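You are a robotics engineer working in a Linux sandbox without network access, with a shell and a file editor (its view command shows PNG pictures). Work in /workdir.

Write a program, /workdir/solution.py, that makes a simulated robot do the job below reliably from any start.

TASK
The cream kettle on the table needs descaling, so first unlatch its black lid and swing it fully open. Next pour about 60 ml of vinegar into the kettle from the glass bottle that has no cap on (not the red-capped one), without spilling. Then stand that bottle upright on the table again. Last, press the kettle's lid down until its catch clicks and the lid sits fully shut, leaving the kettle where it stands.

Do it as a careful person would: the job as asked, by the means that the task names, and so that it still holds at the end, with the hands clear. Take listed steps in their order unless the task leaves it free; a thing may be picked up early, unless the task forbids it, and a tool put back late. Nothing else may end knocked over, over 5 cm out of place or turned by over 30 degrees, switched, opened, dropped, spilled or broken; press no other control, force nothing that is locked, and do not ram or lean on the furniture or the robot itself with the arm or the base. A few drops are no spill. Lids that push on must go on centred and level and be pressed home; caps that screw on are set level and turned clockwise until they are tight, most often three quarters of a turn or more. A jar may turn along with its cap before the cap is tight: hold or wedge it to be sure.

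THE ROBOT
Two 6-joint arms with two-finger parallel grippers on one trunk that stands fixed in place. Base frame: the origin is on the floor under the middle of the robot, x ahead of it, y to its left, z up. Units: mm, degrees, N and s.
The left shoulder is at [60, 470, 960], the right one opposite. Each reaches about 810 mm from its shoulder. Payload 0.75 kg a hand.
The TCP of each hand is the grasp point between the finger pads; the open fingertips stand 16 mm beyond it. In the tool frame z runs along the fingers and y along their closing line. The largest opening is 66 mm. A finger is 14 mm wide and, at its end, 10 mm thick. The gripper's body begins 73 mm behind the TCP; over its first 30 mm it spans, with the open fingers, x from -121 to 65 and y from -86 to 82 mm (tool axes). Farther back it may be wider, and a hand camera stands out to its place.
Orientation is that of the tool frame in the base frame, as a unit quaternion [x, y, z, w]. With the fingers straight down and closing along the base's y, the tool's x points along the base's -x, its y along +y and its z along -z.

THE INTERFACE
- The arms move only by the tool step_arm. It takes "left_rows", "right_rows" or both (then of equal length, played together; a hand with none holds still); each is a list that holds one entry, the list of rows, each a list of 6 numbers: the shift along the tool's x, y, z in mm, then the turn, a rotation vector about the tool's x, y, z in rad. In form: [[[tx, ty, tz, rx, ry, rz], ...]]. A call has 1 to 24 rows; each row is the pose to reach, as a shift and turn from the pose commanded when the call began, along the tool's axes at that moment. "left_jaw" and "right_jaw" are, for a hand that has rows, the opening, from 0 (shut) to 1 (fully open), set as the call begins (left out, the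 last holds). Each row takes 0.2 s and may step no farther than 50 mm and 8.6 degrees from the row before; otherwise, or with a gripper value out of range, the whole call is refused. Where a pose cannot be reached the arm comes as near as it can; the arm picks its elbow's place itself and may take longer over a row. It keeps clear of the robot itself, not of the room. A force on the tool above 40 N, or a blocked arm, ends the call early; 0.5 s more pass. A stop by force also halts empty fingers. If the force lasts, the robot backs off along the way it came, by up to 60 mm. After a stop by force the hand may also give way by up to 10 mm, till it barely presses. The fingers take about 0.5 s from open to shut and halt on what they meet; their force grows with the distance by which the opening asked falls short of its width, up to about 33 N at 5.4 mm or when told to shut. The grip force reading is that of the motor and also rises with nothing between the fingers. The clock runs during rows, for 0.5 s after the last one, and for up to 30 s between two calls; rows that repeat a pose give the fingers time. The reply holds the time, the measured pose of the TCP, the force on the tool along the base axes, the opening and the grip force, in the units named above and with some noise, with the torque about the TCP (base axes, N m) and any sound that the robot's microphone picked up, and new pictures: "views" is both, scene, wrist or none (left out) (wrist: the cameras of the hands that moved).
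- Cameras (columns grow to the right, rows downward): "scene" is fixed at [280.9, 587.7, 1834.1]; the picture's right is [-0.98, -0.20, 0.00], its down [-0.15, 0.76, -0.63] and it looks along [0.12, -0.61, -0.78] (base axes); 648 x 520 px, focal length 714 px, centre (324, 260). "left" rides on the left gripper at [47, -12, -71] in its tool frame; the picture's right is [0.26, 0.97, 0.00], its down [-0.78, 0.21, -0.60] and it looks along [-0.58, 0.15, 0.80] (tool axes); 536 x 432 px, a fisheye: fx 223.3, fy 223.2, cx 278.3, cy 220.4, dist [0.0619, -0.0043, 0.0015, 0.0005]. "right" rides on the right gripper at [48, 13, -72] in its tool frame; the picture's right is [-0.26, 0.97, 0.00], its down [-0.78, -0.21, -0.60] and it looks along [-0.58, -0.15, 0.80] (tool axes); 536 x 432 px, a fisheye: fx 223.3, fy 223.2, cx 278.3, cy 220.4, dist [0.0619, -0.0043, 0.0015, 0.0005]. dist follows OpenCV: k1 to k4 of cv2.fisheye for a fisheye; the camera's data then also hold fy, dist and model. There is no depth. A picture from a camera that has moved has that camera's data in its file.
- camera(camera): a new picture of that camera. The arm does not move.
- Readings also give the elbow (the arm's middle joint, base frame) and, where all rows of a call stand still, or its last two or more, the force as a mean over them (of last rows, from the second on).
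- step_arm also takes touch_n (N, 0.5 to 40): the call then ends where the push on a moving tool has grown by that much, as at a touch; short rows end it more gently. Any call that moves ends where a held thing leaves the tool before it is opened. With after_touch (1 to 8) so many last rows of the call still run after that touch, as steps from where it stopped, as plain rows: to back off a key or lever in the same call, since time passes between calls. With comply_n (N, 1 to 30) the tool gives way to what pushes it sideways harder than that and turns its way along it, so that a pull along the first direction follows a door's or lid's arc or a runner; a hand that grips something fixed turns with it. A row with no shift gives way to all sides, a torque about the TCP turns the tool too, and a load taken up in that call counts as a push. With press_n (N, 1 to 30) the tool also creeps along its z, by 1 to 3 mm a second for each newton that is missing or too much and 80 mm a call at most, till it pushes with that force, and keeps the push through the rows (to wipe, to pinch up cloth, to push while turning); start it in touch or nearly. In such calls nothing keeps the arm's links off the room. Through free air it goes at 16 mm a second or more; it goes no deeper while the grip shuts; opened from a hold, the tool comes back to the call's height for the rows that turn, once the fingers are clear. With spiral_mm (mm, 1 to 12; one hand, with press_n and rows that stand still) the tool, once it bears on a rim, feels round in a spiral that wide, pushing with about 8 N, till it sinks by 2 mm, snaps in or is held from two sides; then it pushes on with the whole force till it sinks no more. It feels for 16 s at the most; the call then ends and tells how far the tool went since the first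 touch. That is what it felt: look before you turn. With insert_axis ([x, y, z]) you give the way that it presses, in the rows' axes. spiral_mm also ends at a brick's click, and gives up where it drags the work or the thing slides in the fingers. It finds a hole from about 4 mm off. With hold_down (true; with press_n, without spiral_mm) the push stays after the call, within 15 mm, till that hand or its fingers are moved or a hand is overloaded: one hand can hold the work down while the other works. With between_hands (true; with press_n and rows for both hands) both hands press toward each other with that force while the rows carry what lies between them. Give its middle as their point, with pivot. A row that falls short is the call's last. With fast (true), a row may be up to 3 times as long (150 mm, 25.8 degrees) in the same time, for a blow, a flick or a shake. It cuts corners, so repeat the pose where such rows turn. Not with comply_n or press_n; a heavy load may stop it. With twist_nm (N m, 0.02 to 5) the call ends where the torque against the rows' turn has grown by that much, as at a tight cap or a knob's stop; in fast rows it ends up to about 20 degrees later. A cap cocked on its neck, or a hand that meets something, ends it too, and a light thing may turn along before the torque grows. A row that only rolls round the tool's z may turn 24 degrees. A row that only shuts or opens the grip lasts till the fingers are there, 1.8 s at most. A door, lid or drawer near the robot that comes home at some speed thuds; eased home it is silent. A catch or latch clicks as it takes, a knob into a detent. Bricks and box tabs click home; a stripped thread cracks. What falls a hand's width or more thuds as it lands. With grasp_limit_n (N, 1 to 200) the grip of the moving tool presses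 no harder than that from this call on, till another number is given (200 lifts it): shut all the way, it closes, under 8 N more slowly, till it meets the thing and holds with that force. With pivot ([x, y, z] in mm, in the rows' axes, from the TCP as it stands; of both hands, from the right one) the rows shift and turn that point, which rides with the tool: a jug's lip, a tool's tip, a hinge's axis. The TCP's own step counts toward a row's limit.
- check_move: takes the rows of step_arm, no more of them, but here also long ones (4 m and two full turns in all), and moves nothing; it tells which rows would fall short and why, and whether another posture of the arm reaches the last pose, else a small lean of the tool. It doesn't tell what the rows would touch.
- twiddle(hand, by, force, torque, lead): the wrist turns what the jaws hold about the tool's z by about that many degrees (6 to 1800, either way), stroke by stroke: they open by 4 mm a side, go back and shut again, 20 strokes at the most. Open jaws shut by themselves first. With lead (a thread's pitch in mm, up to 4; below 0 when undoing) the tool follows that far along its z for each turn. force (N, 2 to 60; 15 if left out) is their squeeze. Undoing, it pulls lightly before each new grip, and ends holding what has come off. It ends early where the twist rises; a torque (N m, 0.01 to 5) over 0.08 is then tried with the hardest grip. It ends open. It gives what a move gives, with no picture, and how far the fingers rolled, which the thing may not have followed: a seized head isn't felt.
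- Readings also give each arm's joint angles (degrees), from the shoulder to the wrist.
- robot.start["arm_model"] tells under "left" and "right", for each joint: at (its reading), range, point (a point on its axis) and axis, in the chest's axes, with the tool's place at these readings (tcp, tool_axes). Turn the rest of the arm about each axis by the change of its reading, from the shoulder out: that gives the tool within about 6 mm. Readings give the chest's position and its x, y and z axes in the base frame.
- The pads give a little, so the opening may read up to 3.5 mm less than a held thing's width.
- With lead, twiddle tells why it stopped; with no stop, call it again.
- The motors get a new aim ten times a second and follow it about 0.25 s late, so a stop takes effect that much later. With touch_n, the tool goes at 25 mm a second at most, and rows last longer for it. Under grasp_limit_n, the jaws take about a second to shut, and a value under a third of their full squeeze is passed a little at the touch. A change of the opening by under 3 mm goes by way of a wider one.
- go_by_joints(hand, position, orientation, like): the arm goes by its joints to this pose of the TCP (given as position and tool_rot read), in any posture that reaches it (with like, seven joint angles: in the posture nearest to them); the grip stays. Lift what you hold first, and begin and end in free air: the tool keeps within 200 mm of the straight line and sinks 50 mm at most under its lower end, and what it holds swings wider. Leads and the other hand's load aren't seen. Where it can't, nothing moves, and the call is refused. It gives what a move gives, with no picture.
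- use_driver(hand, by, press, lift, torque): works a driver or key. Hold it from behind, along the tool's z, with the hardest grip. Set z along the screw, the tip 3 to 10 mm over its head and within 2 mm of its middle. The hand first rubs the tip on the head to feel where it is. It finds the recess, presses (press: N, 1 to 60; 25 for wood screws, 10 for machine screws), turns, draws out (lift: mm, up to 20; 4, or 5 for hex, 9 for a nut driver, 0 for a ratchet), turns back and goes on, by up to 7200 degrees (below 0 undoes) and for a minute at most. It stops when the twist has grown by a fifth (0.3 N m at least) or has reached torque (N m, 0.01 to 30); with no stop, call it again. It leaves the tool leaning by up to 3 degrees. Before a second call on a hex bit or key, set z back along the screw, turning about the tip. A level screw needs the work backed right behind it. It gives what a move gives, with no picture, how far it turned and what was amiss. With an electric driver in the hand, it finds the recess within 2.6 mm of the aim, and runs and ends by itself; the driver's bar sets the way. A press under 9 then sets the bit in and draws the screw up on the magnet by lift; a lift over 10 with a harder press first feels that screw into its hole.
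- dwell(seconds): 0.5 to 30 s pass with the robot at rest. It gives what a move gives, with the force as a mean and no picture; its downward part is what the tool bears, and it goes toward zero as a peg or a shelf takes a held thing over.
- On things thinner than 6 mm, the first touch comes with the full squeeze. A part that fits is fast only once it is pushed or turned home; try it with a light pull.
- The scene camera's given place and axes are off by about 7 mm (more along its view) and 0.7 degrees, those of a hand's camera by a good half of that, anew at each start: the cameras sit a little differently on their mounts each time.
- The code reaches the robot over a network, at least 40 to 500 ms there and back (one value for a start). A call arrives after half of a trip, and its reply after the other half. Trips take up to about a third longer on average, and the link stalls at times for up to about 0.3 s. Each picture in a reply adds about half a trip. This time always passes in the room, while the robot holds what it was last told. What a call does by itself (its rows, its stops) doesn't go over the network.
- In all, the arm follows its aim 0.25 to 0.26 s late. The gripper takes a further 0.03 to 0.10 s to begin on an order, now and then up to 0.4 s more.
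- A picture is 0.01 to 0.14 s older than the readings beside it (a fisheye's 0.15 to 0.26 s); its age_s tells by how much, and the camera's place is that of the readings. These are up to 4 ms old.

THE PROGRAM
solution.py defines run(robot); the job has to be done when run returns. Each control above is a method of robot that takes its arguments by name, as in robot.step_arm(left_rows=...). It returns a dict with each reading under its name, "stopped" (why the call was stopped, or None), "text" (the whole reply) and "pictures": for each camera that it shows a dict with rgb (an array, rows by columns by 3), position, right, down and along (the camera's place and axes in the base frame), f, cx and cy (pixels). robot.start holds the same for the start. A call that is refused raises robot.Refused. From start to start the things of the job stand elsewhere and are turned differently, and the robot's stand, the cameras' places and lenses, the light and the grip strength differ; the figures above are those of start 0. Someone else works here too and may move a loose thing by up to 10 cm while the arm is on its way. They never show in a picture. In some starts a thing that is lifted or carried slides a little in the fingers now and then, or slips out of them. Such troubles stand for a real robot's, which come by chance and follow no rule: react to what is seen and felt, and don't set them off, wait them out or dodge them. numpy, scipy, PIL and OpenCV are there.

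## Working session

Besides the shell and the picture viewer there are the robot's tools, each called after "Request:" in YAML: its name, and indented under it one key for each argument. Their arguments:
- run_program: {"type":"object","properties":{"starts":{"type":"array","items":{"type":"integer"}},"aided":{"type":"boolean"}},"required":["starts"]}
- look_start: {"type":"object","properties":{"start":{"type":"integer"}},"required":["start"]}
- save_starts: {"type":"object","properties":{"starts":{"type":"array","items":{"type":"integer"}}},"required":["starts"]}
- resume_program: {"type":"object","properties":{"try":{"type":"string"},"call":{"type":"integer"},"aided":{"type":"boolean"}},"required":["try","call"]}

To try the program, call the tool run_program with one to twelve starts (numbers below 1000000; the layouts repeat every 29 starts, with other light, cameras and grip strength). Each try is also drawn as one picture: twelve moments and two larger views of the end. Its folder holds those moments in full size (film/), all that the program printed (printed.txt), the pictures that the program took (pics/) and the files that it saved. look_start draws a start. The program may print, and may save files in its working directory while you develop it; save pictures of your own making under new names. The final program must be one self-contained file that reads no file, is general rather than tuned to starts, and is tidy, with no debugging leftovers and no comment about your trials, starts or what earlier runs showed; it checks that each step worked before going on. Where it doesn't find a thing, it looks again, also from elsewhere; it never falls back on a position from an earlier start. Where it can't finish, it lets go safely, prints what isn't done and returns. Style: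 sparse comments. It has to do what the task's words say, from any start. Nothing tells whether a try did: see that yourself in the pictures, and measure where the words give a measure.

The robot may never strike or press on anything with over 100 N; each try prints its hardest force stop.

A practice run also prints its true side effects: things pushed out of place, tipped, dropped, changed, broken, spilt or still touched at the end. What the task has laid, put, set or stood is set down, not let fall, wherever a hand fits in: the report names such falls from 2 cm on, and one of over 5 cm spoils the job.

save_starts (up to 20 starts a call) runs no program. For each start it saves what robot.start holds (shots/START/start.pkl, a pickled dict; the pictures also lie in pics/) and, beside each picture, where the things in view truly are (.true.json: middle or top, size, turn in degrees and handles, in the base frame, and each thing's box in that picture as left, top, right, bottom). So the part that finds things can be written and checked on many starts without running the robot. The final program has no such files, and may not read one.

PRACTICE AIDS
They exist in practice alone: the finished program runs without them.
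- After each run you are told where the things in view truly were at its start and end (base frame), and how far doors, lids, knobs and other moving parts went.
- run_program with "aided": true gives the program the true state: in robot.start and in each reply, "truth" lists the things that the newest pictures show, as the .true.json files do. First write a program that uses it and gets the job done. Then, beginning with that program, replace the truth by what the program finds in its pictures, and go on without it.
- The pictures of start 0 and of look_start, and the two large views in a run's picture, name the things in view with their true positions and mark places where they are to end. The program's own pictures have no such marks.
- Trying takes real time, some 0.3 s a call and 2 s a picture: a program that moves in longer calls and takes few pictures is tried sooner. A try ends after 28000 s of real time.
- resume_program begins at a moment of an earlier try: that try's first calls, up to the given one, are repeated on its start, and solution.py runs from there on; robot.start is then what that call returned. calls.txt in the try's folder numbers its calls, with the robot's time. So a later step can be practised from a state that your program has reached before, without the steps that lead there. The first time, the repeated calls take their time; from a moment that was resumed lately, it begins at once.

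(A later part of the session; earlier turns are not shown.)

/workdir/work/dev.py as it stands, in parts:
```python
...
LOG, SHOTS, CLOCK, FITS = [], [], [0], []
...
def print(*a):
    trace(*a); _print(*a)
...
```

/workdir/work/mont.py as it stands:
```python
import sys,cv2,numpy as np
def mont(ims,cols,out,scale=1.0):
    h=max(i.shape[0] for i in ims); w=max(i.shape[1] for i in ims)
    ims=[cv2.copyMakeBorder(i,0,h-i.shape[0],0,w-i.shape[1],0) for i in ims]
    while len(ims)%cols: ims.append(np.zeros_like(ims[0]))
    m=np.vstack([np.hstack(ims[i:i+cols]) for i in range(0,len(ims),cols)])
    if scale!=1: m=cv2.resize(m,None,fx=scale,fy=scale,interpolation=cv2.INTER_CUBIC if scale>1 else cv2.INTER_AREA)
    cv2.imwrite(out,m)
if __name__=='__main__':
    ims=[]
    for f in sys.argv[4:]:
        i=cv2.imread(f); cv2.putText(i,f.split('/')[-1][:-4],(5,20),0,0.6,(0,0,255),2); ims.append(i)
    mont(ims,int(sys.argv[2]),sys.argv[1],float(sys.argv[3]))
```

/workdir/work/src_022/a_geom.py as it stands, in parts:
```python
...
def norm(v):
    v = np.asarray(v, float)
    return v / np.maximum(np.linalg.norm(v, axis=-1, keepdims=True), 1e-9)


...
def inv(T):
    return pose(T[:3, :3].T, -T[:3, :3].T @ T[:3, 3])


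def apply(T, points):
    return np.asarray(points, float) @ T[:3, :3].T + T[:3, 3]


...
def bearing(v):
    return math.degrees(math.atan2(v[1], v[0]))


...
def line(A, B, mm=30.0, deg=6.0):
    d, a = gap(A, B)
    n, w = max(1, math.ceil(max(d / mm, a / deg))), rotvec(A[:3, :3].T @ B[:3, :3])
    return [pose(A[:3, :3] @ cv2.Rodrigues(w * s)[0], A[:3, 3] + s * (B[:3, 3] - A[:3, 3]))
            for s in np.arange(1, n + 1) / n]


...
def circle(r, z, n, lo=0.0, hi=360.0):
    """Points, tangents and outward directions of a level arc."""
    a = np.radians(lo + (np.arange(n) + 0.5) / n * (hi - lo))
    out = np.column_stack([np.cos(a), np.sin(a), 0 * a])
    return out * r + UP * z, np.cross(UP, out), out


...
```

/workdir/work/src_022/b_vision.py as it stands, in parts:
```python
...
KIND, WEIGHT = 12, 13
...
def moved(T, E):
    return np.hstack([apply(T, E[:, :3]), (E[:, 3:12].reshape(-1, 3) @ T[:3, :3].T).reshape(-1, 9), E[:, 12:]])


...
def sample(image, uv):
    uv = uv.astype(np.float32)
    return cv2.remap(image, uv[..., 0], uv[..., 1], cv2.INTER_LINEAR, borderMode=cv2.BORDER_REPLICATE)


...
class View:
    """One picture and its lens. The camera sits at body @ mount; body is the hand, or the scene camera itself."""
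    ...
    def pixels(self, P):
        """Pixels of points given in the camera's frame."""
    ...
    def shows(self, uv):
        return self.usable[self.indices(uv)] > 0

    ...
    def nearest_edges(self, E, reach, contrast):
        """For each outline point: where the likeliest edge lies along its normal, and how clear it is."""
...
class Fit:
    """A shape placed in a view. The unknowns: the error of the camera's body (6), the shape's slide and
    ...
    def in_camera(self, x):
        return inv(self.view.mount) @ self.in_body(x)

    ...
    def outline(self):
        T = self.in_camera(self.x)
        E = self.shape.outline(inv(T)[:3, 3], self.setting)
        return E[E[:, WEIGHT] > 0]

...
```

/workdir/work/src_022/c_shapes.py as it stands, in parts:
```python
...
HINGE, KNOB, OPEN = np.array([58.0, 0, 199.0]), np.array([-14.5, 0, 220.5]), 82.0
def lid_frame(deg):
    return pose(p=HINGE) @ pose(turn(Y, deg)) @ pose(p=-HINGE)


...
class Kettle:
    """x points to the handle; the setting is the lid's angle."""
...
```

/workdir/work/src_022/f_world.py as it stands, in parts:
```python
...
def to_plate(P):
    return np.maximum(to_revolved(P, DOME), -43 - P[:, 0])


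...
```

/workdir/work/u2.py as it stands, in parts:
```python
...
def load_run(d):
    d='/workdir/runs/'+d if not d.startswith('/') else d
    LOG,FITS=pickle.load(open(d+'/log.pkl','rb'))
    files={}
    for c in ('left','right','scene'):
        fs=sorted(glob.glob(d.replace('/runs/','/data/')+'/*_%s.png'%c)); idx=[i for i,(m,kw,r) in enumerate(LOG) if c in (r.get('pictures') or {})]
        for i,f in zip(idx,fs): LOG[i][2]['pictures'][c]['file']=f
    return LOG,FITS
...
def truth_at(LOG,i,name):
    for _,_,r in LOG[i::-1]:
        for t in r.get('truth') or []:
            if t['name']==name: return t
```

```bash
cd /workdir; cat src/b_vision.py src/c_shapes.py src/d_find.py
```

```text
# ---- Fitting outlines to pictures ----

STEP, ANY, DARK, LIGHT = range(4)
KIND, WEIGHT = 12, 13


def edges(P, along, bright=UP, kind=STEP, weight=1.0):
    """Outline rows: place, tangent, way to the brighter side, motion with the shape's setting, kind, weight."""
    rest = [np.broadcast_to(v, (len(P), n)) for v, n in ((along, 3), (bright, 3), (0, 3), (kind, 1), (weight, 1))]
    return np.hstack([P, *rest])


def moved(T, E):
    return np.hstack([apply(T, E[:, :3]), (E[:, 3:12].reshape(-1, 3) @ T[:3, :3].T).reshape(-1, 9), E[:, 12:]])


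def flanks(profile, n, eye, **kw):
    """Both sides of a surface of revolution, given as (z, r) pairs, as seen from the eye."""
    zr, t = spaced(profile, n)
    z, r, nr, nz = zr[:, 0], zr[:, 1], t[:, 0], -t[:, 1]
    c = (r - nz * (eye[2] - z) / np.maximum(nr, 1e-6)) / max(math.hypot(eye[0], eye[1]), 1e-6)
    parts = []
    for s in (-1, 1):
        a = math.atan2(eye[1], eye[0]) + s * np.arccos(np.clip(c, -1, 1))
        out = np.column_stack([np.cos(a), np.sin(a), 0 * a])
        P, N = out * r[:, None] + UP * z[:, None], out * nr[:, None] + UP * nz[:, None]
        E = edges(P, norm(np.cross(N, eye - P)), N, **kw)
        E[:, WEIGHT] *= np.abs(c) < 0.98
        parts.append(E)
    return np.vstack(parts)


def tube(centres, along, radius, eye, **kw):
    to_eye = eye - centres
    flat = to_eye - along * np.sum(to_eye * along, 1, keepdims=True)
    k = np.minimum(radius / np.linalg.norm(flat, axis=1, keepdims=True), 0.99)
    parts = []
    for s in (-1, 1):
        N = s * norm(np.cross(along, to_eye)) * np.sqrt(1 - k * k) + norm(flat) * k
        E = edges(centres + radius * N, along, N, **kw)
        E[:, WEIGHT] *= np.linalg.norm(flat, axis=1) > 0.3 * np.linalg.norm(to_eye, axis=1)
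        parts.append(E)
    return np.vstack(parts)


def sample(image, uv):
    uv = uv.astype(np.float32)
    return cv2.remap(image, uv[..., 0], uv[..., 1], cv2.INTER_LINEAR, borderMode=cv2.BORDER_REPLICATE)


def clearness(response, level, contrast):
    c = np.maximum(response, 0) / ((level + 30) * contrast)
    return c * c / (1 + c * c)


class View:
    """One picture and its lens. The camera sits at body @ mount; body is the hand, or the scene camera itself."""

    def __init__(self, pic, body=None, mount=np.eye(4)):
        self.rgb = np.asarray(pic['rgb'])[..., :3].astype(np.float32)
        self.smooth = cv2.GaussianBlur(self.rgb, (0, 0), 0.6)
        self.f, self.c = np.array([pic['f'], pic.get('fy', pic['f'])]), np.array([pic['cx'], pic['cy']])
        self.dist = pic['dist'] if pic.get('model') == 'fisheye' else None
        if body is None:
            axes = np.column_stack([pic['right'], pic['down'], pic['along']])
            body = pose(Rotation.from_matrix(axes).as_matrix(), pic['position'])
        self.body, self.mount, self.maps = body, mount, {}
        self.usable = np.zeros(self.rgb.shape[:2], np.uint8)
        self.usable[4:-4, 4:-4] = 1

    def about(self, body, camera):
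        """The same picture, with the camera at that pose and its errors reckoned about another body."""
        view = copy.copy(self)
        view.body, view.mount = body, inv(body) @ camera
        return view

    def pixels(self, P):
        """Pixels of points given in the camera's frame."""
        if self.dist is None:
            return P[..., :2] / np.maximum(P[..., 2:], 1.0) * self.f + self.c
        r = np.maximum(np.hypot(P[..., 0], P[..., 1]), 1e-9)
        t, k = np.arctan2(r, P[..., 2]), self.dist
        bent = t * (1 + t * t * (k[0] + t * t * (k[1] + t * t * (k[2] + t * t * k[3]))))
        return P[..., :2] * (bent / r)[..., None] * self.f + self.c

    def indices(self, uv):
        h, w = self.usable.shape
        return np.clip(uv[..., 1] + 0.5, 0, h - 1).astype(int), np.clip(uv[..., 0] + 0.5, 0, w - 1).astype(int)

    def shows(self, uv):
        return self.usable[self.indices(uv)] > 0

    def project(self, E):
        """Pixels and unit normals (to the brighter side) of an outline given in the camera's frame."""
        uv = self.pixels(E[:, :3])
        t = norm(self.pixels(E[:, :3] + 0.5 * E[:, 3:6]) - uv)
        n = np.column_stack([t[:, 1], -t[:, 0]])
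        side = np.sum((self.pixels(E[:, :3] + 0.5 * E[:, 6:9]) - uv) * n, 1)
        return uv, n * np.where(side < 0, -1, 1)[:, None]

    def nearest_edges(self, E, reach, contrast):
        """For each outline point: where the likeliest edge lies along its normal, and how clear it is."""
        uv, n = self.project(E)
        s = np.arange(-reach - 2, reach + 2.1, 0.5)
        across, t = uv[:, None] + s[:, None] * n[:, None], np.column_stack([-n[:, 1], n[:, 0]])
        p = sum(sample(self.smooth, across + k * t[:, None]) for k in (-1.5, 0, 1.5)) / 3
        odd, even = p[:, 5:-1] - p[:, 1:-5], 1.6 * (p[:, 3:-3] - (p[:, :-6] + p[:, 6:]) / 2)
        raw = np.choose(E[:, KIND, None].astype(int),
                        [odd.mean(2), np.sqrt((odd ** 2 + even ** 2).mean(2)), -even.mean(2), even.mean(2)])
        a, b, c = raw[:, :-2], raw[:, 1:-1], raw[:, 2:]
        where = s[4:-4] + 0.25 * np.clip((a - c) / np.minimum(a - 2 * b + c, -1e-6), -1, 1)
        clear = clearness(b, p[:, 4:-4].mean(2), contrast) * ((b >= a) & (b > c))
        k, rows = (clear * np.exp(-1.5 * (where / reach) ** 2)).argmax(1), np.arange(len(E))
        return uv + where[rows, k, None] * n, n, clear[rows, k]

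    def edge_maps(self, contrast, slack):
        """How clear an edge of each kind and of each of 16 directions lies within slack pixels."""
        if (contrast, slack) not in self.maps:
            g = cv2.GaussianBlur(self.rgb.mean(2), (0, 0), 1.0)
            gx, gy, gxx, gxy, gyy = (cv2.Sobel(g, -1, *d) / 4 for d in ((1, 0), (0, 1), (2, 0), (1, 1), (0, 2)))
            maps = np.zeros((4, 16) + g.shape, np.uint8)
            disc = cv2.getStructuringElement(cv2.MORPH_ELLIPSE, (2 * slack + 1,) * 2)
            for k in range(8):
                c, s = math.cos(k * math.pi / 8), math.sin(k * math.pi / 8)
                odd, aside = 1.3 * (gx * c + gy * s), 1.3 * np.abs(gy * c - gx * s)
                bend = 3 * (gxx * c * c + 2 * gxy * c * s + gyy * s * s)
                even = np.abs(bend) - np.abs(3 * (gxx + gyy) - bend)
                either = np.maximum(np.abs(odd) - aside, even)
                for kind, slots, response in ((STEP, [k], odd - aside), (STEP, [k + 8], -odd - aside),
                                              (ANY, [k, k + 8], either), (DARK, [k, k + 8], even * (bend > 0)),
                                              (LIGHT, [k, k + 8], even * (bend < 0))):
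                    clear = (255 * clearness(response, g, contrast)).astype(np.uint8)
                    maps[kind, slots] = cv2.blur(cv2.dilate(clear, disc), (3, 3))
            self.maps[contrast, slack] = maps
        return self.maps[contrast, slack]

    def merits(self, E, P, contrast, slack):
        """How well the outline E matches when its points are put at each of the placings P."""
        n = self.project(E)[1]
        slot = np.round(np.arctan2(n[:, 1], n[:, 0]) * 8 / math.pi).astype(int) % 16
        at = self.indices(self.pixels(P))
        w = self.usable[at] * E[:, WEIGHT]
        found = self.edge_maps(contrast, slack)[(E[:, KIND].astype(int), slot) + at] / 255
        return (found * w).sum(-1) / (0.6 * w.sum(-1) + 0.4 * E[:, WEIGHT].sum() + 1e-6)


class Fit:
    """A shape placed in a view. The unknowns: the error of the camera's body (6), the shape's slide and
    turn on the table (3) and its setting (1); spread says how far each may be off."""

    def __init__(self, view, shape, place, setting, spread, x=(0,) * 10):
        self.view, self.shape, self.start, self.setting0 = view, shape, place, setting
        self.spread, self.x = np.maximum(spread, 1e-3), np.array(x, float)

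    def placed(self, x):
        T = self.start @ pose(turn(UP, x[8]))
        T[:2, 3] += x[6:8]
        return T

    def in_body(self, x):
        return inv(self.view.body @ nudge(x)) @ self.placed(x)

    def in_camera(self, x):
        return inv(self.view.mount) @ self.in_body(x)

    place = property(lambda self: self.placed(self.x))
    held = property(lambda self: self.in_body(self.x))
    setting = property(lambda self: self.setting0 + self.x[9])

    def outline(self):
        T = self.in_camera(self.x)
        E = self.shape.outline(inv(T)[:3, 3], self.setting)
        return E[E[:, WEIGHT] > 0]

    def refine(self, reaches=(8, 6, 4, 3, 3)):
        view = self.view
        for reach in reaches:
            E, x0 = self.outline(), self.x.copy()
            seen = moved(self.in_camera(x0), E)
            weight = E[:, WEIGHT] * view.shows(view.pixels(seen[:, :3]))
            target, n, clear = view.nearest_edges(seen, reach, self.shape.contrast)

            def misses(x):
                P = apply(self.in_camera(x), E[:, :3] + (x[9] - x0[9]) * E[:, 9:12])
                return np.sum((view.pixels(P) - target) * n, 1)

            r = misses(x0)
            J = np.column_stack([(misses(x0 + 0.01 * d) - r) / 0.01 for d in np.eye(10)])
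            dx, prior = np.zeros(10), (0.6 + reach / 4) ** 2 / self.spread ** 2
            for scale in (reach / 2, reach / 3, reach / 4, reach / 5, reach / 5):
                w = weight * clear / (1 + ((r + J @ dx) / scale) ** 2)
                H = J.T @ (J * w[:, None]) + np.diag(prior)
                dx = -np.linalg.solve(H, J.T @ (w * r) + prior * x0)
            self.x = x0 + dx
        self.support = weight @ (clear * np.exp(-0.5 * (r + J @ dx) ** 2))
        self.share = self.support / (weight.sum() + 5)
        self.merit = self.support / (0.6 * weight.sum() + 0.4 * E[:, WEIGHT].sum() + 5) \
            - 0.002 * np.sum((self.x / self.spread) ** 2)
        self.covariance = np.linalg.inv(H) * (0.6 + reach / 4) ** 2
        return self

    def search(self, keep=4, tries=6000):
        """Draw placings within the spread, then refine the likeliest of them."""
        E, T = self.outline(), self.in_camera(self.x)
        seen = moved(T, E)
        J = np.stack([(apply(self.in_camera(self.x + 0.01 * d), E[:, :3] + 0.01 * d[9] * E[:, 9:12]) - seen[:, :3]) * 100
                      for d in np.eye(10)])
        rng = np.random.default_rng(0)
        xs = rng.normal(size=(tries, 10)) * self.spread * 1.2
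        seeds = np.zeros((1, 10))
        for slack, count, narrow in ((5, 40, 0.25), (3, 4 * keep, 0)):
            xs = np.vstack([xs, seeds])
            P = (seen[:, :3] + np.tensordot(xs, J, 1)).astype(np.float32)
            merit = self.view.merits(seen, P, self.shape.contrast, slack) - 0.002 * np.sum((xs / self.spread) ** 2, 1)
            seeds = xs[np.argsort(-merit)[:count]]
            xs = (seeds + rng.normal(size=(tries // 2 // count, count, 10)) * self.spread * narrow).reshape(-1, 10)
        chosen = []
        for x in seeds:
            uv = self.view.pixels(seen[:, :3] + np.tensordot(x, J, 1))
            if len(chosen) < keep and all(np.abs(uv - other).mean() > 2.5 for _, other in chosen):
                chosen.append((x, uv))
        fits = [Fit(self.view, self.shape, self.start, self.setting0, self.spread, self.x + x).refine((12, 8, 6, 4, 3, 3))
                for x in [x for x, _ in chosen] + [0]]
        return max(fits, key=lambda fit: fit.merit)


def scan(view, shape, setting, low, high, height, step, slack, keep, yaw=0.0):
    """The likeliest places for a shape that stands at that height anywhere between two corners."""
    camera = inv(view.body @ view.mount)
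    span = np.arange(-45, 45, step) + step / 2
    offsets = np.stack(np.meshgrid(span, span, [0]), -1).reshape(-1, 3)
    places, merits = [], []
    for x in np.arange(low[0] + 45, high[0] + 45, 90):
        for y in np.arange(low[1] + 45, high[1] + 45, 90):
            T = camera @ pose(turn(UP, yaw), [x, y, height])
            if view.shows(view.pixels(apply(T, [[0, 0, 0], [0, 0, 100], [0, 0, 200]]))).any():
                E = shape.outline(inv(T)[:3, 3], setting)
                E = moved(T, E[E[:, WEIGHT] > 0])
                merits += list(view.merits(E, E[:, :3] + (offsets @ camera[:3, :3].T)[:, None], shape.contrast, slack))
                places += list(offsets + [x, y, height])
    places, merits, best = np.array(places), np.array(merits), []
    while len(best) < keep and len(merits) and merits.max() > 0:
        best.append((places[merits.argmax()], merits.max()))
        merits[np.linalg.norm(places - best[-1][0], axis=1) < 25] = 0
    return best


# ---- The things, each in its own frame with the origin on the table ----

TABLE = 820.0
HINGE, KNOB, OPEN = np.array([58.0, 0, 199.0]), np.array([-14.5, 0, 220.5]), 82.0


def lid_frame(deg):
    return pose(p=HINGE) @ pose(turn(Y, deg)) @ pose(p=-HINGE)


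def facing(E, eye):
    return np.sum(norm(E[:, :2]) * norm(eye - E[:, :3])[:, :2], 1)


class Kettle:
    """x points to the handle; the setting is the lid's angle."""
    name, contrast = 'kettle', 0.2
    wall = np.array([[16, 78.1], [30, 77.8], [60, 74.5], [100, 70.1], [140, 65.9], [170, 61.7], [190, 58.6]])
    dome = np.array([[199.3, 56.2], [204.5, 45], [207.6, 30], [208.8, 15]])
    handle = np.insert([[66, 179.4], [100.3, 177.4], [111, 175], [117.8, 169.2], [120.5, 160.1], [126, 77.4],
                        [124.7, 62.2], [118.4, 51.2], [107.1, 44.6], [84, 37.1]], 1, 0, axis=1)
    knob = np.array([-13.8, 0, 0])

    @classmethod
    def marks(cls, eye):
        """The black foot and the water gauge."""
        band, t, out = circle(78.4, 15.5, 44)
        z = np.linspace(39.3, 137.2, 7)
        r = np.interp(z, *cls.wall.T) + 0.5
        gauge = []
        for s, end in ((-1, 33.3), (1, 143.2)):
            P = np.column_stack([np.sqrt(r * r - 12.2 ** 2), 0 * z + s * 12.2, z])
            gauge += [edges(P, norm(np.gradient(P, axis=0)), s * Y),
                      edges(*circle(np.interp(end, *cls.wall.T) + 0.5, end, 2, -5, 5)[:2], UP * s)]
        E = np.vstack([edges(band, t, UP - 0.3 * out), edges(circle(77.4, 0, 44)[0], t, 0.3 * out - UP),
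                       moved(pose(turn(UP, -102.4)), np.vstack(gauge))])
        E[:, WEIGHT] *= facing(E, eye) > -0.05 - 0.1 * (E[:, 2] > 5)
        return E

    @classmethod
    def body(cls, eye, deg):
        sides = flanks(cls.wall, 14, eye, kind=ANY)
        sides[:, WEIGHT] *= (sides[:, 2] < 150) | (sides[:, 0] > -40)
        a = np.linspace(-180, 180, 181)
        r = np.interp(np.abs(a), [0, 3, 6, 12, 18, 26, 34, 42, 55], [80.1, 79, 76.2, 70, 64.9, 59.9, 58.1, 57.4, 58.9])
        rim = np.column_stack([-r * np.cos(np.radians(a)), r * np.sin(np.radians(a)), 189.8 + 0.187 * (r - 58.9)])
        lip = edges(*spaced(rim, 48), kind=ANY, weight=0.6)
        lip[:, WEIGHT] *= lip[:, 0] < (50 if deg > 10 else -36)
        return np.vstack([sides, tube(*spaced(cls.handle, 24), 11.1, eye), lip])

    @classmethod
    def lid(cls, eye):
        """The plate and the knob, in the lid's frame."""
        top = flanks(cls.dome, 8, eye)
        top[:, WEIGHT] *= top[:, 0] > -39.9
        plate = np.vstack([tube(*circle(56.2, 196.5, 36, -135.2, 135.2)[:2], 2.8, eye), top,
                           tube(*spaced([[-39.9, -39.6, 196.5], [-39.9, 39.6, 196.5]], 9), 2.8, eye)])
        head = np.vstack([tube(*circle(7.2, 220.1, 14)[:2], 4.5, eye - cls.knob, kind=ANY),
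                          flanks([[212, 5.2], [217, 5.2]], 2, eye - cls.knob)])
        return plate, moved(pose(p=cls.knob), head)

    @classmethod
    def outline(cls, eye, deg):
        L, marks = lid_frame(deg), cls.marks(eye)
        plate, head = cls.lid(apply(inv(L), eye))
        lid = np.vstack([plate, head])
        lid[:, 9:12] = np.cross(Y, lid[:, :3] - HINGE) * math.pi / 180
        E, heads = np.vstack([marks, cls.body(eye, deg), moved(L, lid)]), slice(-len(head), None)

        # Along each line of sight: drop the edges that are hidden, or black on black.
        start = E[:, :3] + 1.5 * norm(E[:, 6:9])
        start[:len(marks)] = marks[:, :3] + 2 * norm(marks[:, :3] * [1, 1, 0])
        t = np.r_[np.arange(-120, -10, 5), np.arange(-10, 10, 2), np.arange(10, 160, 5)]
        Q = start[:, None] + t[:, None] * norm(eye - start)[:, None]
        cream = to_revolved(Q, np.vstack([[0, 76.4], cls.wall, [193, 57]])) < -0.5
        cream &= (Q[..., 2] < 150) | (np.hypot(Q[..., 0], Q[..., 1]) > 53)
        P = apply(inv(L), Q)
        black = (to_revolved(P, np.vstack([[193.7, 56.2], [196.5, 59], cls.dome])) < 0) & (P[..., 0] > -42.7)
        black |= to_polyline(Q, np.vstack([[55, 0, 180], cls.handle[1:-1], [72, 0, 38]])) < 10.1
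        black |= to_polyline(Q, [HINGE - 15 * Y, HINGE + 15 * Y]) < 5
        cap = np.hypot(np.maximum(np.hypot(P[..., 0] - cls.knob[0], P[..., 1]) - 7.2, 0), P[..., 2] - 220.1) < 4.5
        behind = (black | cap)[:, t < 0] & (np.cumsum(cream[:, t < 0][:, ::-1], 1)[:, ::-1] == 0)
        behind[:len(marks)], behind[heads] = False, cap[heads, t < 0]
        E[heads, WEIGHT] *= np.where(black[heads].any(1), 0.5, 1)
        E[:, WEIGHT] *= ~(cream | black | cap)[:, t >= 0].any(1) & ~behind.any(1)
        return E


class Bottle:
    """The setting is the height of the vinegar; below zero, the vinegar is left out."""
    name, contrast, bore = 'bottle', 0.07, 26.9
    wall = [[4, 28.2], [103.6, 28.2], [120, 23.9], [135, 18.2], [150, 13.4], [160, 13.2]]

    @classmethod
    def outline(cls, eye, level):
        sides = [flanks(cls.wall, 22, eye, kind=ANY, weight=0.7),
                 flanks([[168, 13.1], [181, 13.1]], 2, eye, kind=ANY, weight=0.7)]
        if eye[2] > 230:
            lip = edges(*circle(13.1, 183, 16)[:2], kind=DARK)
            ring = edges(*circle(15.4, 166.8, 20)[:2], kind=LIGHT, weight=1.5)
        else:
            lip = edges(*circle(13.1, 183, 16)[:2], kind=ANY, weight=0.4 if eye[2] < 90 else 1)
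            ring = edges(*circle(17, 165, 28)[:2], kind=ANY, weight=2 if eye[2] < 90 else 1)
        foot = edges(*circle(27.3, 1.3, 24)[:2], kind=ANY, weight=0.7)
        surface = edges(*circle(cls.bore, level, 32))
        surface[:, 9:12] = UP
        ring[:, WEIGHT] *= facing(ring, eye) > -0.3
        foot[:, WEIGHT] *= facing(foot, eye) > 0
        surface[:, WEIGHT] *= level > 0 and norm(eye - UP * level)[2] > 0.15
        return np.vstack(sides + [lip, ring, foot, surface])


# ---- The hands ----

MOUNT = {side: pose(Rotation.from_matrix([[0.256 * k, -0.7758, -0.5769], [0.9667, 0.2054 * k, 0.1526 * k],
                                          [0, -0.5967, 0.8025]]).as_matrix(), [48.2, -12.7 * k, -72.5])
         for side, k in (('left', 1), ('right', -1))}


def on_finger(s, opening, x, z, out=0.0):
    return [x, s * (opening / 2 + out + 0.085 * (16 - z)), z]


class Fingers:
    """The fingers' edges as the hand's own camera sees them; the setting is the opening."""
    contrast = 0.6

    @staticmethod
    def outline(eye, opening):
        parts = []
        for s in (-1, 1):
            pieces = [((-1.6, 16.1), (-22.9, -48), [-1, -s / 2, 0], 16), ((8.8, 16.1), (-1.6, 16.1), [0, -0.3 * s, 1], 3)]
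            if s * eye[1] < 0:
                pieces += [((8.8, 16.1), (22.2, -30), [1, 0, 0.3], 12), ((4, -56), (16, -56), UP, 4)]
            else:
                pieces += [((8.8, 16.1), (22.2, -30, 5), [1, s / 2, 0.5], 12)]
            parts += [edges(*spaced([on_finger(s, opening, *a), on_finger(s, opening, *b)], n), bright)
                      for a, b, bright, n in pieces]
        return np.vstack(parts)


def hand_view(pic, tool, mount, opening):
    """A hand camera's picture, less what the fingers and the lens's border hide."""
    view = View(pic, tool, mount)
    free = cv2.circle(np.zeros_like(view.usable), tuple(int(c) for c in view.c), 262, 1, -1)
    shape = [(8.8, 16, 2), (22, -30, 8), (27, -40, 16), (30, -50, 22), (24, -72, 24), (-22, -72, 0), (-23, -48, 0), (-1.6, 16, 0)]
    for s in (-1, 1):
        for deep in (0, 1):
            corners = [on_finger(s, opening, x, z, out * deep) for x, z, out in shape + shape[:1]]
            uv = view.pixels(apply(inv(mount), spaced(corners, 150)[0]))
            cv2.fillPoly(free, [uv.round().astype(np.int32)], 0)
    view.usable &= cv2.erode(free, np.ones((9, 9), np.uint8))
    return view


def fit_mount(side, pic, opening):
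    """Where the camera truly sits on the hand, from the fingers in its picture."""
    fit = Fit(View(pic, MOUNT[side]), Fingers, np.eye(4), opening, [3, 2, 5, 0.35, 0.35, 0.35, 0, 0, 0, 0])
    return inv(fit.search(tries=2000).held)


# ---- Finding the things anywhere on the table ----

REGION = np.array([[200.0, -540.0], [740.0, 450.0]])
SCENE_ERROR, HAND_ERROR = [5, 5, 9, 0.5, 0.5, 0.5], [8, 8, 8, 3, 3, 3]
LEAST, LIKELY, SURE = 0.15, 0.25, 0.33
FULL = 80.5


def merit(fit):
    return fit.merit if fit else -1.0


def body_error(view):
    return SCENE_ERROR if view.dist is None else HAND_ERROR


def find_kettle(view, lid=0.0, region=REGION):
    fits = []
    for p, _ in scan(view, Kettle, lid, *region, TABLE, 7.5, 4, 3):
        turns = [(scan(view, Kettle, lid, p - 45, p + 44, TABLE, 4.5, 3, 1, yaw), yaw) for yaw in range(0, 360, 15)]
        for _, place, yaw in sorted([(-best[0][1], tuple(best[0][0]), yaw) for best, yaw in turns if best])[:2]:
            fits.append(Fit(view, Kettle, pose(turn(UP, yaw), place), lid, body_error(view) + [15, 15, 10, 0]).refine())
    best = max(fits, key=merit, default=None)
    return best and Fit(view, Kettle, best.place, lid, body_error(view) + [4, 4, 6, 0]).search()


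def capped(fit):
    top = np.vstack([circle(r, z, 6)[0] for r in (4, 10) for z in (172, 180)])
    uv = fit.view.pixels(apply(fit.in_camera(fit.x), top))
    rgb = sample(fit.view.smooth, uv[None])[0][fit.view.shows(uv)]
    return np.sum(rgb[:, 0] > 1.5 * rgb[:, 1:].max(1) + 10) > 5


def find_bottle(view, level=FULL, region=REGION):
    fits = [Fit(view, Bottle, pose(p=p), level, body_error(view) + [8, 8, 0, 3]).refine((4, 3, 3, 2, 2))
            for p, _ in scan(view, Bottle, level, *region, TABLE, 3, 2, 8)]
    return max((fit for fit in fits if not capped(fit)), key=merit, default=None)


def vinegar_level(fit):
    """The height of the vinegar, from the rim of its blue-tinted surface; None where that is unclear."""
    view, T, levels = fit.view, fit.in_camera(fit.x), np.arange(10, 100, 0.5)
    rgb, near = cv2.GaussianBlur(view.rgb, (0, 0), 0.8) + 12, bearing(inv(T)[:3, 3])
    blueness = np.log(rgb[..., 1:].mean(2) / rgb[..., 0])

    def along(radius, middle):
        arcs = circle(radius, 0, 24, middle - 60, middle + 60)[0] + levels[:, None, None] * UP
        return sample(blueness, view.pixels(apply(T, arcs)))

    plain = np.median([along(40, near), along(40, near + 180), along(20, near + 180)])
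    front, back = (along(Bottle.bore, middle) - plain for middle in (near, near + 180))
    label = np.convolve(np.median(front[(levels > 42) & (levels < 76)], 0) < -0.05, [1, 1, 1], 'same') > 0
    front, back = np.clip([front, back], 0, 0.08) / 0.08
    steps = ((front[8:] - front[:-8]) * ~label + back[:-8] - back[8:]).mean(1)
    peak = np.abs(np.arange(len(steps)) - steps.argmax()) < 14
    trace('level steps', steps.max().round(3), steps[~peak].max().round(3), label.mean().round(2))
    if steps.max() > max(0.3, 1.6 * steps[~peak].max()):
        return np.average(levels[4:-4], weights=np.maximum(steps - 0.6 * steps.max(), 0) * peak)
```

```bash
cd /workdir; cat work/v7.py work/v6.py work/u2.py; ls runs/023_start16 runs/023_start16/pics | head -80
```

```text
from u2 import *
ims=[]
for spec in sys.argv[1:]:
    run,c,*k=spec.split(':'); LOG,FITS=load_run(run); Fs=[F for F in FITS if F['call']+1==int(c)]; F=Fs[int(k[0]) if k else -1]
    f=fit_of(LOG,F); ims.append(overlay(f,536,crop=False,text='%s %s %s %.2f'%(run,c,F['tag'],F['merit']))[:432])
ims=[cv2.copyMakeBorder(i,0,432-i.shape[0],0,536-i.shape[1],0) for i in ims]
ims+=[ims[0]*0]*(-len(ims)%3)
cv2.imwrite('v4.jpg',np.vstack([np.hstack(ims[i:i+3]) for i in range(0,len(ims),3)]),[1,92])
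from u2 import *
run=sys.argv[1]; a,b=int(sys.argv[2]),int(sys.argv[3]); size=int(sys.argv[4]) if len(sys.argv)>4 else 500
LOG,FITS=load_run(run); ims=[]
for F in FITS:
    if a<=F['call']+1<=b:
        im=overlay(fit_of(LOG,F),size,pad=45,text='%d %s %.2f %.1f'%(F['call']+1,F['tag'],F['merit'],F['setting0']+F['x'][9]))
        ims.append(cv2.copyMakeBorder(im,0,size-im.shape[0],0,size-im.shape[1],0))
n=1600//size; ims+=[ims[0]*0]*(-len(ims)%n)
cv2.imwrite('v4.jpg',np.vstack([np.hstack(ims[i:i+n]) for i in range(0,len(ims),n)]),[1,92])
import json,pickle,sys,glob,time,os
sys.path.insert(0,'/workdir/work')
from mont import mont
for _f in sorted(glob.glob('/workdir/src/[a-y]_*.py')): exec(compile(open(_f).read(),_f,'exec'))
np.set_printoptions(suppress=True, linewidth=200)
def start(i):
    s=pickle.load(open(f'/workdir/shots/{i}/start.pkl','rb')); t={}
    for c in ['left','right','scene']:
        for th in json.load(open(f'/workdir/shots/{i}/pics/000_{c}.true.json'))['things']: t[th['name']]=th
    return s,t
def tool(r,c): return pose(Rotation.from_quat(r[c+'_tool_rot']).as_matrix(),r[c+'_position'])
def gam(im,g=0.55): return (255*(np.clip(im,0,255)/255.)**g).astype(np.uint8)
def kpose(t):
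    pv=np.array(t['kettle lid']['pivot'],float); k=np.array(t['kettle']['centre'],float)
    h=heading(t['kettle']['yaw']); p=((pv-58*h)+(k-28*h))/2
    return pose(turn(UP,t['kettle']['yaw']),[p[0],p[1],820])
def bpose(t): c=t['vinegar bottle']['centre']; return shift(c[0],c[1],820)
COL=[(0,0,255),(0,200,0),(255,0,255),(255,128,0)]
def overlay(fit,size=480,g=0.75,text='',crop=True,pad=12):
    v=fit.view; E=moved(fit.in_camera(fit.x),fit.outline()); uv,n=v.project(E); ok=v.shows(uv)
    im=gam(v.rgb[:,:,::-1],g); lo=np.array([0,0]); uv,n,E=uv[ok],n[ok],E[ok]
    if crop and len(uv):
        lo=np.maximum(uv.min(0)-pad,0).astype(int); hi=np.minimum(uv.max(0)+pad,im.shape[1::-1]).astype(int); im=im[lo[1]:hi[1],lo[0]:hi[0]]
    sc=size/max(im.shape[:2]); im=cv2.resize(im,None,fx=sc,fy=sc,interpolation=cv2.INTER_CUBIC)
    for p,m,k in zip((uv-lo+.5)*sc-.5,n,E[:,KIND]):
        t=np.array([-m[1],m[0]])*2.2
        cv2.line(im,tuple(((p-t)*16).astype(int)),tuple(((p+t)*16).astype(int)),COL[int(k)],1,cv2.LINE_AA,4)
    cv2.putText(im,text,(4,16),0,0.5,(0,0,255),1,cv2.LINE_AA)
    return im
def trace(*a,quiet=False): quiet or print('   ',*a)
def show(*a): pass
from PIL import Image
def load_run(d):
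    d='/workdir/runs/'+d if not d.startswith('/') else d
    LOG,FITS=pickle.load(open(d+'/log.pkl','rb'))
    files={}
    for c in ('left','right','scene'):
        fs=sorted(glob.glob(d.replace('/runs/','/data/')+'/*_%s.png'%c)); idx=[i for i,(m,kw,r) in enumerate(LOG) if c in (r.get('pictures') or {})]
        for i,f in zip(idx,fs): LOG[i][2]['pictures'][c]['file']=f
    return LOG,FITS
def pic_of(LOG,i,c=None):
    ps=LOG[i][2]['pictures']; p=ps[c] if c else list(ps.values())[0]
    return dict(p,rgb=np.array(Image.open(p['file']).convert('RGB')))
def fit_of(LOG,F):
    i=F['call']
    while not LOG[i][2].get('pictures'): i-=1
    v=View(pic_of(LOG,i),F['body'],F['mount']); v.usable=np.unpackbits(F['usable'])[:v.usable.size].reshape(v.usable.shape)
    f=Fit(v,globals()[F['shape']],F['start'],F['setting0'],F['spread'],F['x']); f.merit=F['merit']; return f
def truth_at(LOG,i,name):
    for _,_,r in LOG[i::-1]:
        for t in r.get('truth') or []:
            if t['name']==name: return t
runs/023_start16:
calls.txt
film
film.png
fits0.jpg
fits1.jpg
fits2.jpg
fits3.jpg
log.pkl
pics
printed.txt
solution.py
trace.txt

runs/023_start16/pics:
000_left.json
000_left.png
000_right.json
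000_right.png
000_scene.json
000_scene.png
001_scene.json
001_scene.png
009_right.json
009_right.png
010_left.json
010_left.png
013_left.json
013_left.png
015_left.json
015_left.png
019_left.json
019_left.png
023_right.json
023_right.png
026_right.json
026_right.png
028_right.json
028_right.png
031_right.json
031_right.png
033_right.json
033_right.png
036_right.json
036_right.png
038_right.json
038_right.png
043_right.json
043_right.png
047_right.json
047_right.png
057_scene.json
057_scene.png
060_left.json
060_left.png
064_right.json
064_right.png
068_right.json
068_right.png
070_right.json
070_right.png
072_right.json
072_right.png
074_right.json
074_right.png
078_right.json
078_right.png
080_right.json
080_right.png
083_right.json
083_right.png
086_left.json
086_left.png
090_left.json
090_left.png
094_right.json
094_right.png
095_left.json
095_left.png
099_right.json
```

```bash
cd /workdir/work; python3 v7.py 023_start16:180:0 023_start16:185 023_start16:195 023_start18:39 023_start18:42 023_start18:47:0 023_start18:50 023_start15:32 023_start15:36
```

```text
(no output)
```

View /workdir/work/v4.jpg

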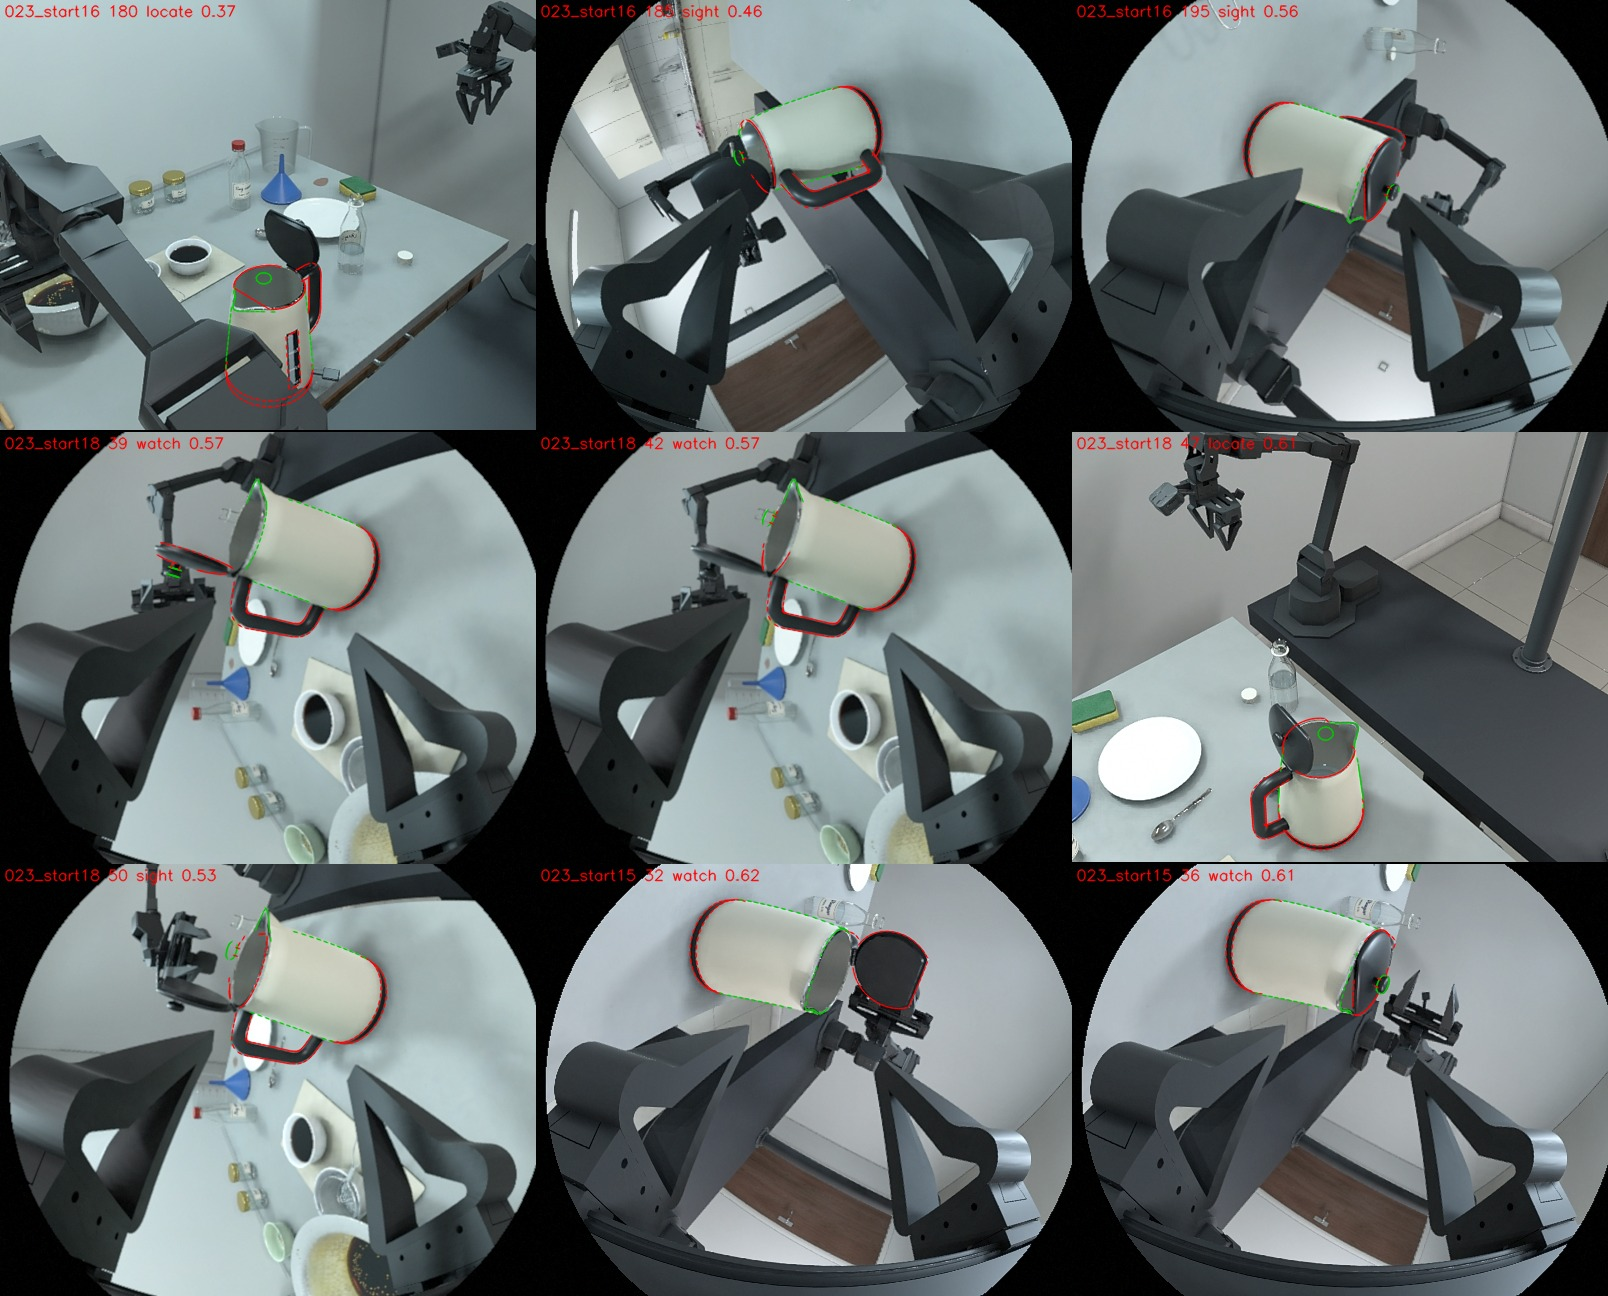

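```bash
cd /workdir; ls runs/*/log.pkl | sed 's/runs\///; s/\/log.pkl//' | tr '\n' ' '; nproc; cat work/t_lidw.py | head -30; awk '{n=substr($1,2)+0} n>=29 && n<=36' runs/023_start15/trace.txt | cut -c1-250
```

```text
003_start0 004_start0 005_start9 007_start9 008_start9 009_start9 010_start9 011_start0 011_start9 012_start1 012_start10 012_start2 012_start3 015_start1 015_start10 015_start4 015_start5 017_start1 017_start10 017_start11 017_start4 017_start5 017_start6 017_start7 017_start8 018_start1 018_start10 018_start4 018_start8 021_start12 021_start13 021_start14 021_start8 022_start13 023_start14 023_start15 023_start16 023_start17 023_start18 023_start19 2
from u2 import *
home=np.array([0,-19.2,90.9,0,108.9,0.])
class R:
    def __init__(s,st): s.start=st
s,t=start(0); J=Job(R(s)); W=J.world
for i in (range(29) if len(sys.argv)<2 else map(int,sys.argv[1:])):
    s,t=start(i); W.kettle.place=kpose(t); W.bottle.place=bpose(t); t0=time.time(); line_=[]
    for lid in (0,82):
        W.kettle.setting=lid; c,(side,how,qs)=plan_lid(W,lid,[]); o='left' if side=='right' else 'right'
        w=plan_lid_watch(W,side,o,qs,[]); out=[]
        if w:
            eye=apply(inv(W.kettle.place)@forward(o,w[1])[0],W.lenses[o].mount[:3,3])
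            for sd,a,b,oq in ((o,home,w[1],home),(side,home,qs[0],w[1]),(side,qs[-1],home,w[1]),(o,w[1],home,qs[-1])):
                try: out.append(len(timed(route(W,sd,a,b,W.whole_arm('left' if sd=='right' else 'right',oq)))))
                except Trouble: out.append(None)
        line_.append('%s %s c%.0f dq4 %.0f | w %s %s'%(side[0],how,c,np.ptp(qs[:,3]),w and (round(w[0]),round(bearing(eye)),round(eye[2])),out))
    print(i,'yaw',round(t['kettle']['yaw']),' || '.join(line_),'t%.0f'%(time.time()-t0),flush=True)
#29 95s run right 6 at [ 484.1   54.7 1096.6] err [-0.3  0.3  0.4] q [  59.   30.   77. -117.   30.   18.] trim [-0.   0.   0.1  0.1  0.2  0.3] F [ 7.5 13.4 -1.2] open 22.8
#30 95s FIT watch Kettle merit 0.57 share 0.57 support 72 x [ 0.9  0.2  0.4 -0.1 -0.   0.1 -0.   0.  -0.  -0.8] setting 73.6 lid 71.6 [485.0, 78.0, 919.0] -71.0 0 [558.0, -151.0, 911.0] 0
#30 95s swung 74 seen 73.6 dragged [1.3 0.5 1.4] 22.8 71.6 [[485.0, 78.0, 919.0], -71.0, 0]
#31 99s run right 6 at [ 487.9   40.9 1095.7] err [-1.4  1.3  0. ] q [  57.   29.   81. -128.   32.   40.] trim [-0.   0.   0.1  0.1  0.2  0.3] F [ 8.8 16.2 -1.6] open 22.8
#32 99s FIT watch Kettle merit 0.62 share 0.62 support 82 x [ 0.4 -0.1 -0.1 -0.1 -0.1  0.1 -0.   0.  -0.   1.6] setting 83.6 lid 82.0 [485.0, 79.0, 918.0] -72.0 0 [558.0, -151.0, 911.0] 0
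#32 99s swung 82 seen 83.6 dragged [1.1 0.2 1.4] 22.8 82.0 [[485.0, 79.0, 918.0], -72.0, 0]
#33 102s run right 1 at [ 486.7   41.4 1095.5] err [-1.2  0.5 -0.2] q [  57.   29.   81. -128.   32.   39.] trim [-0.   0.   0.1  0.1  0.2  0.3] F [0.5 4.5 0.4] open 23.2
#34 104s HEARD ['heard: click']
#34 104s let go [-0.   0.4  0.1]
#35 106s run right 4 at [ 465.1   25.3 1092.8] err [ 2.  -1.1 -2.2] q [  59.   24.   89. -129.   35.   41.] trim [ 0.  -0.   0.1 -0.3  0.3  0.8] F [12.8 18.4 -2. ] open 55.9
#36 106s FIT watch Kettle merit 0.61 share 0.61 support 75 x [-0.   0.4  0.8 -0.1  0.4  0.4 -0.   0.  -0.  -2.5] setting -2.5 lid -0.0 [485.0, 78.0, 918.0] -72.0 0 [558.0, -151.0, 911.0] 0
```

```bash
cd /workdir/work; cat > l_set.py <<'EOF'
from u2 import *
S=[]
for d in sorted(glob.glob('/workdir/runs/*/log.pkl')):
    run=d.split('/')[-2]
    if int(run[:3])<11: continue
    try: LOG,FITS=load_run(run)
    except Exception as e: print(run,e); continue
    for F in FITS:
        if F['shape']!='Kettle' or F['tag'] in('track',) or F['merit']<0.25: continue
        t=truth_at(LOG,F['call'],'kettle lid')
        if not t: continue
        now=t['now']
        if 2<now<79: continue
        i=F['call']
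        while not LOG[i][2].get('pictures'): i-=1
        p=list(LOG[i][2]['pictures'].values())[0]
        if 'file' not in p: continue
        S.append(dict(run=run,F=F,pic=p,lid=now))
pickle.dump(S,open('lids.pkl','wb'))
import collections
print(collections.Counter((s['F']['tag'],s['lid']>40) for s in S))
EOF
python3 l_set.py
```

```text
Counter({('aim', True): 171, ('sight', True): 123, ('locate', True): 74, ('sight', False): 66, ('locate', False): 46, ('watch', True): 37, ('watch', False): 33, ('after', False): 14, ('after', True): 12, ('wide', True): 2, ('wide', False): 1})
```

```bash
cd /workdir/work; cat > l_f.py <<'EOF'
from u2 import *
S=pickle.load(open('lids.pkl','rb'))
def view_of(s):
    F=s['F']; p=dict(s['pic'],rgb=np.array(Image.open(s['pic']['file']).convert('RGB')))
    v=View(p,F['body'],F['mount']); v.usable=np.unpackbits(F['usable'])[:v.usable.size].reshape(v.usable.shape); return v
def feats(f):
    v,T=f.view,f.in_camera(f.x); eye=inv(T)[:3,3]
    def grey(P):
        uv=v.pixels(apply(T,P)); return sample(v.smooth,uv[None])[0].mean(1), v.shows(uv)
    b=bearing(eye); wall=np.vstack([circle(r,z,9,b-50,b+50)[0] for z,r in Kettle.wall[2:6]])
    g,ok=grey(wall); cream=np.percentile(g[ok],70)
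    plate=np.vstack([circle(r,z,n)[0] for r,z,n in ((14,204,6),(26,203,12),(36,202,16),(46,200,20))]); plate=plate[plate[:,0]>-34]
    out=[]
    for deg in (0,OPEN):
        P=apply(lid_frame(deg),plate); g,ok=grey(P)
        if deg==0:
            Q=apply(inv(lid_frame(OPEN)),P[:,None]+np.arange(0,160,3)[:,None]*norm(eye-P)[:,None])
            ok&=to_plate(Q.reshape(-1,3)).reshape(Q.shape[:2]).min(1)>4
        out.append(g[ok]/cream)
    # edges
    es=[]
    for deg in (0,OPEN):
        h=Fit(v,Kettle,f.start,deg,f.spread,[*f.x[:9],0]); E=h.outline(); E=E[np.abs(E[:,9:12]).sum(1)>0]
        P=apply(inv(lid_frame(deg)),E[:,:3])
        if deg==0: E=E[(P[:,2]>203)|((P[:,0]<-36)&(np.abs(P[:,1])<30))]
        else: E=E[P[:,0]<35]
        seen=moved(T,E); w=E[:,WEIGHT]*v.shows(v.pixels(seen[:,:3]))
        tg,n,c=v.nearest_edges(seen,4,0.2) if len(E) else (0,0,np.zeros(0))
        es.append((float(w@c/(w.sum()+2)),w.sum()))
    return out,es,math.degrees(math.atan2(eye[2]-200,math.hypot(*eye[:2]))),b
if __name__=='__main__':
  R=[]
  for k,s in enumerate(S):
    F=s['F']
    v=view_of(s); f=Fit(v,Kettle,F['start'],F['setting0'],F['spread'],F['x'])
    R.append(feats(f))
  pickle.dump(R,open('lidf.pkl','wb'))
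EOF
time python3 l_f.py; cat > l_p.py <<'EOF'
import pickle,numpy as np,cv2
S=pickle.load(open('lids.pkl','rb')); R=pickle.load(open('lidf.pkl','rb'))
def plot(X,Y,name):
    im=np.full((520,520,3),255,np.uint8)
    for g in np.arange(0,1.01,.1): cv2.line(im,(int(10+500*g),10),(int(10+500*g),510),(225,)*3); cv2.line(im,(10,int(510-500*g)),(510,int(510-500*g)),(225,)*3)
    for s,x,y in zip(S,X,Y):
        cv2.circle(im,(int(10+500*np.clip(x,0,1)),int(510-500*np.clip(y,0,1))),3,(0,0,255) if s['lid']>40 else (255,0,0),1 if s['F']['fisheye'] else -1)
    cv2.putText(im,name,(20,24),0,.5,(0,0,0)); return im
pc=lambda a,p: np.percentile(a,p) if len(a)>3 else 1
fr=lambda a,t: np.mean(a<t) if len(a)>3 else .5
ims=[plot([pc(r[0][0],50) for r in R],[pc(r[0][1],50) for r in R],'x shut med, y open med'),
plot([pc(r[0][0],15) for r in R],[pc(r[0][1],75) for r in R],'x shut p15, y open p75'),
plot([r[1][0][0] for r in R],[r[1][1][0] for r in R],'x shut edges, y open edges')]
cv2.imwrite('v4.jpg',np.hstack(ims))
EOF
python3 l_p.py
```

```text
Traceback (most recent call last):
  File "/workdir/work/l_f.py", line 36, in <module>
    R.append(feats(f))
             ~~~~~^^^
  File "/workdir/work/l_f.py", line 11, in feats
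    g,ok=grey(wall); cream=np.percentile(g[ok],70)
                           ~~~~~~~~~~~~~^^^^^^^^^^
IndexError: index -1 is out of bounds for axis 0 with size 0

real	0m11.287s
user	0m10.913s
sys	0m0.256s
Traceback (most recent call last):
  File "/workdir/work/l_p.py", line 2, in <module>
    S=pickle.load(open('lids.pkl','rb')); R=pickle.load(open('lidf.pkl','rb'))
                                                        ~~~~^^^^^^^^^^^^^^^^^
FileNotFoundError: [Errno 2] No such file or directory: 'lidf.pkl'
```

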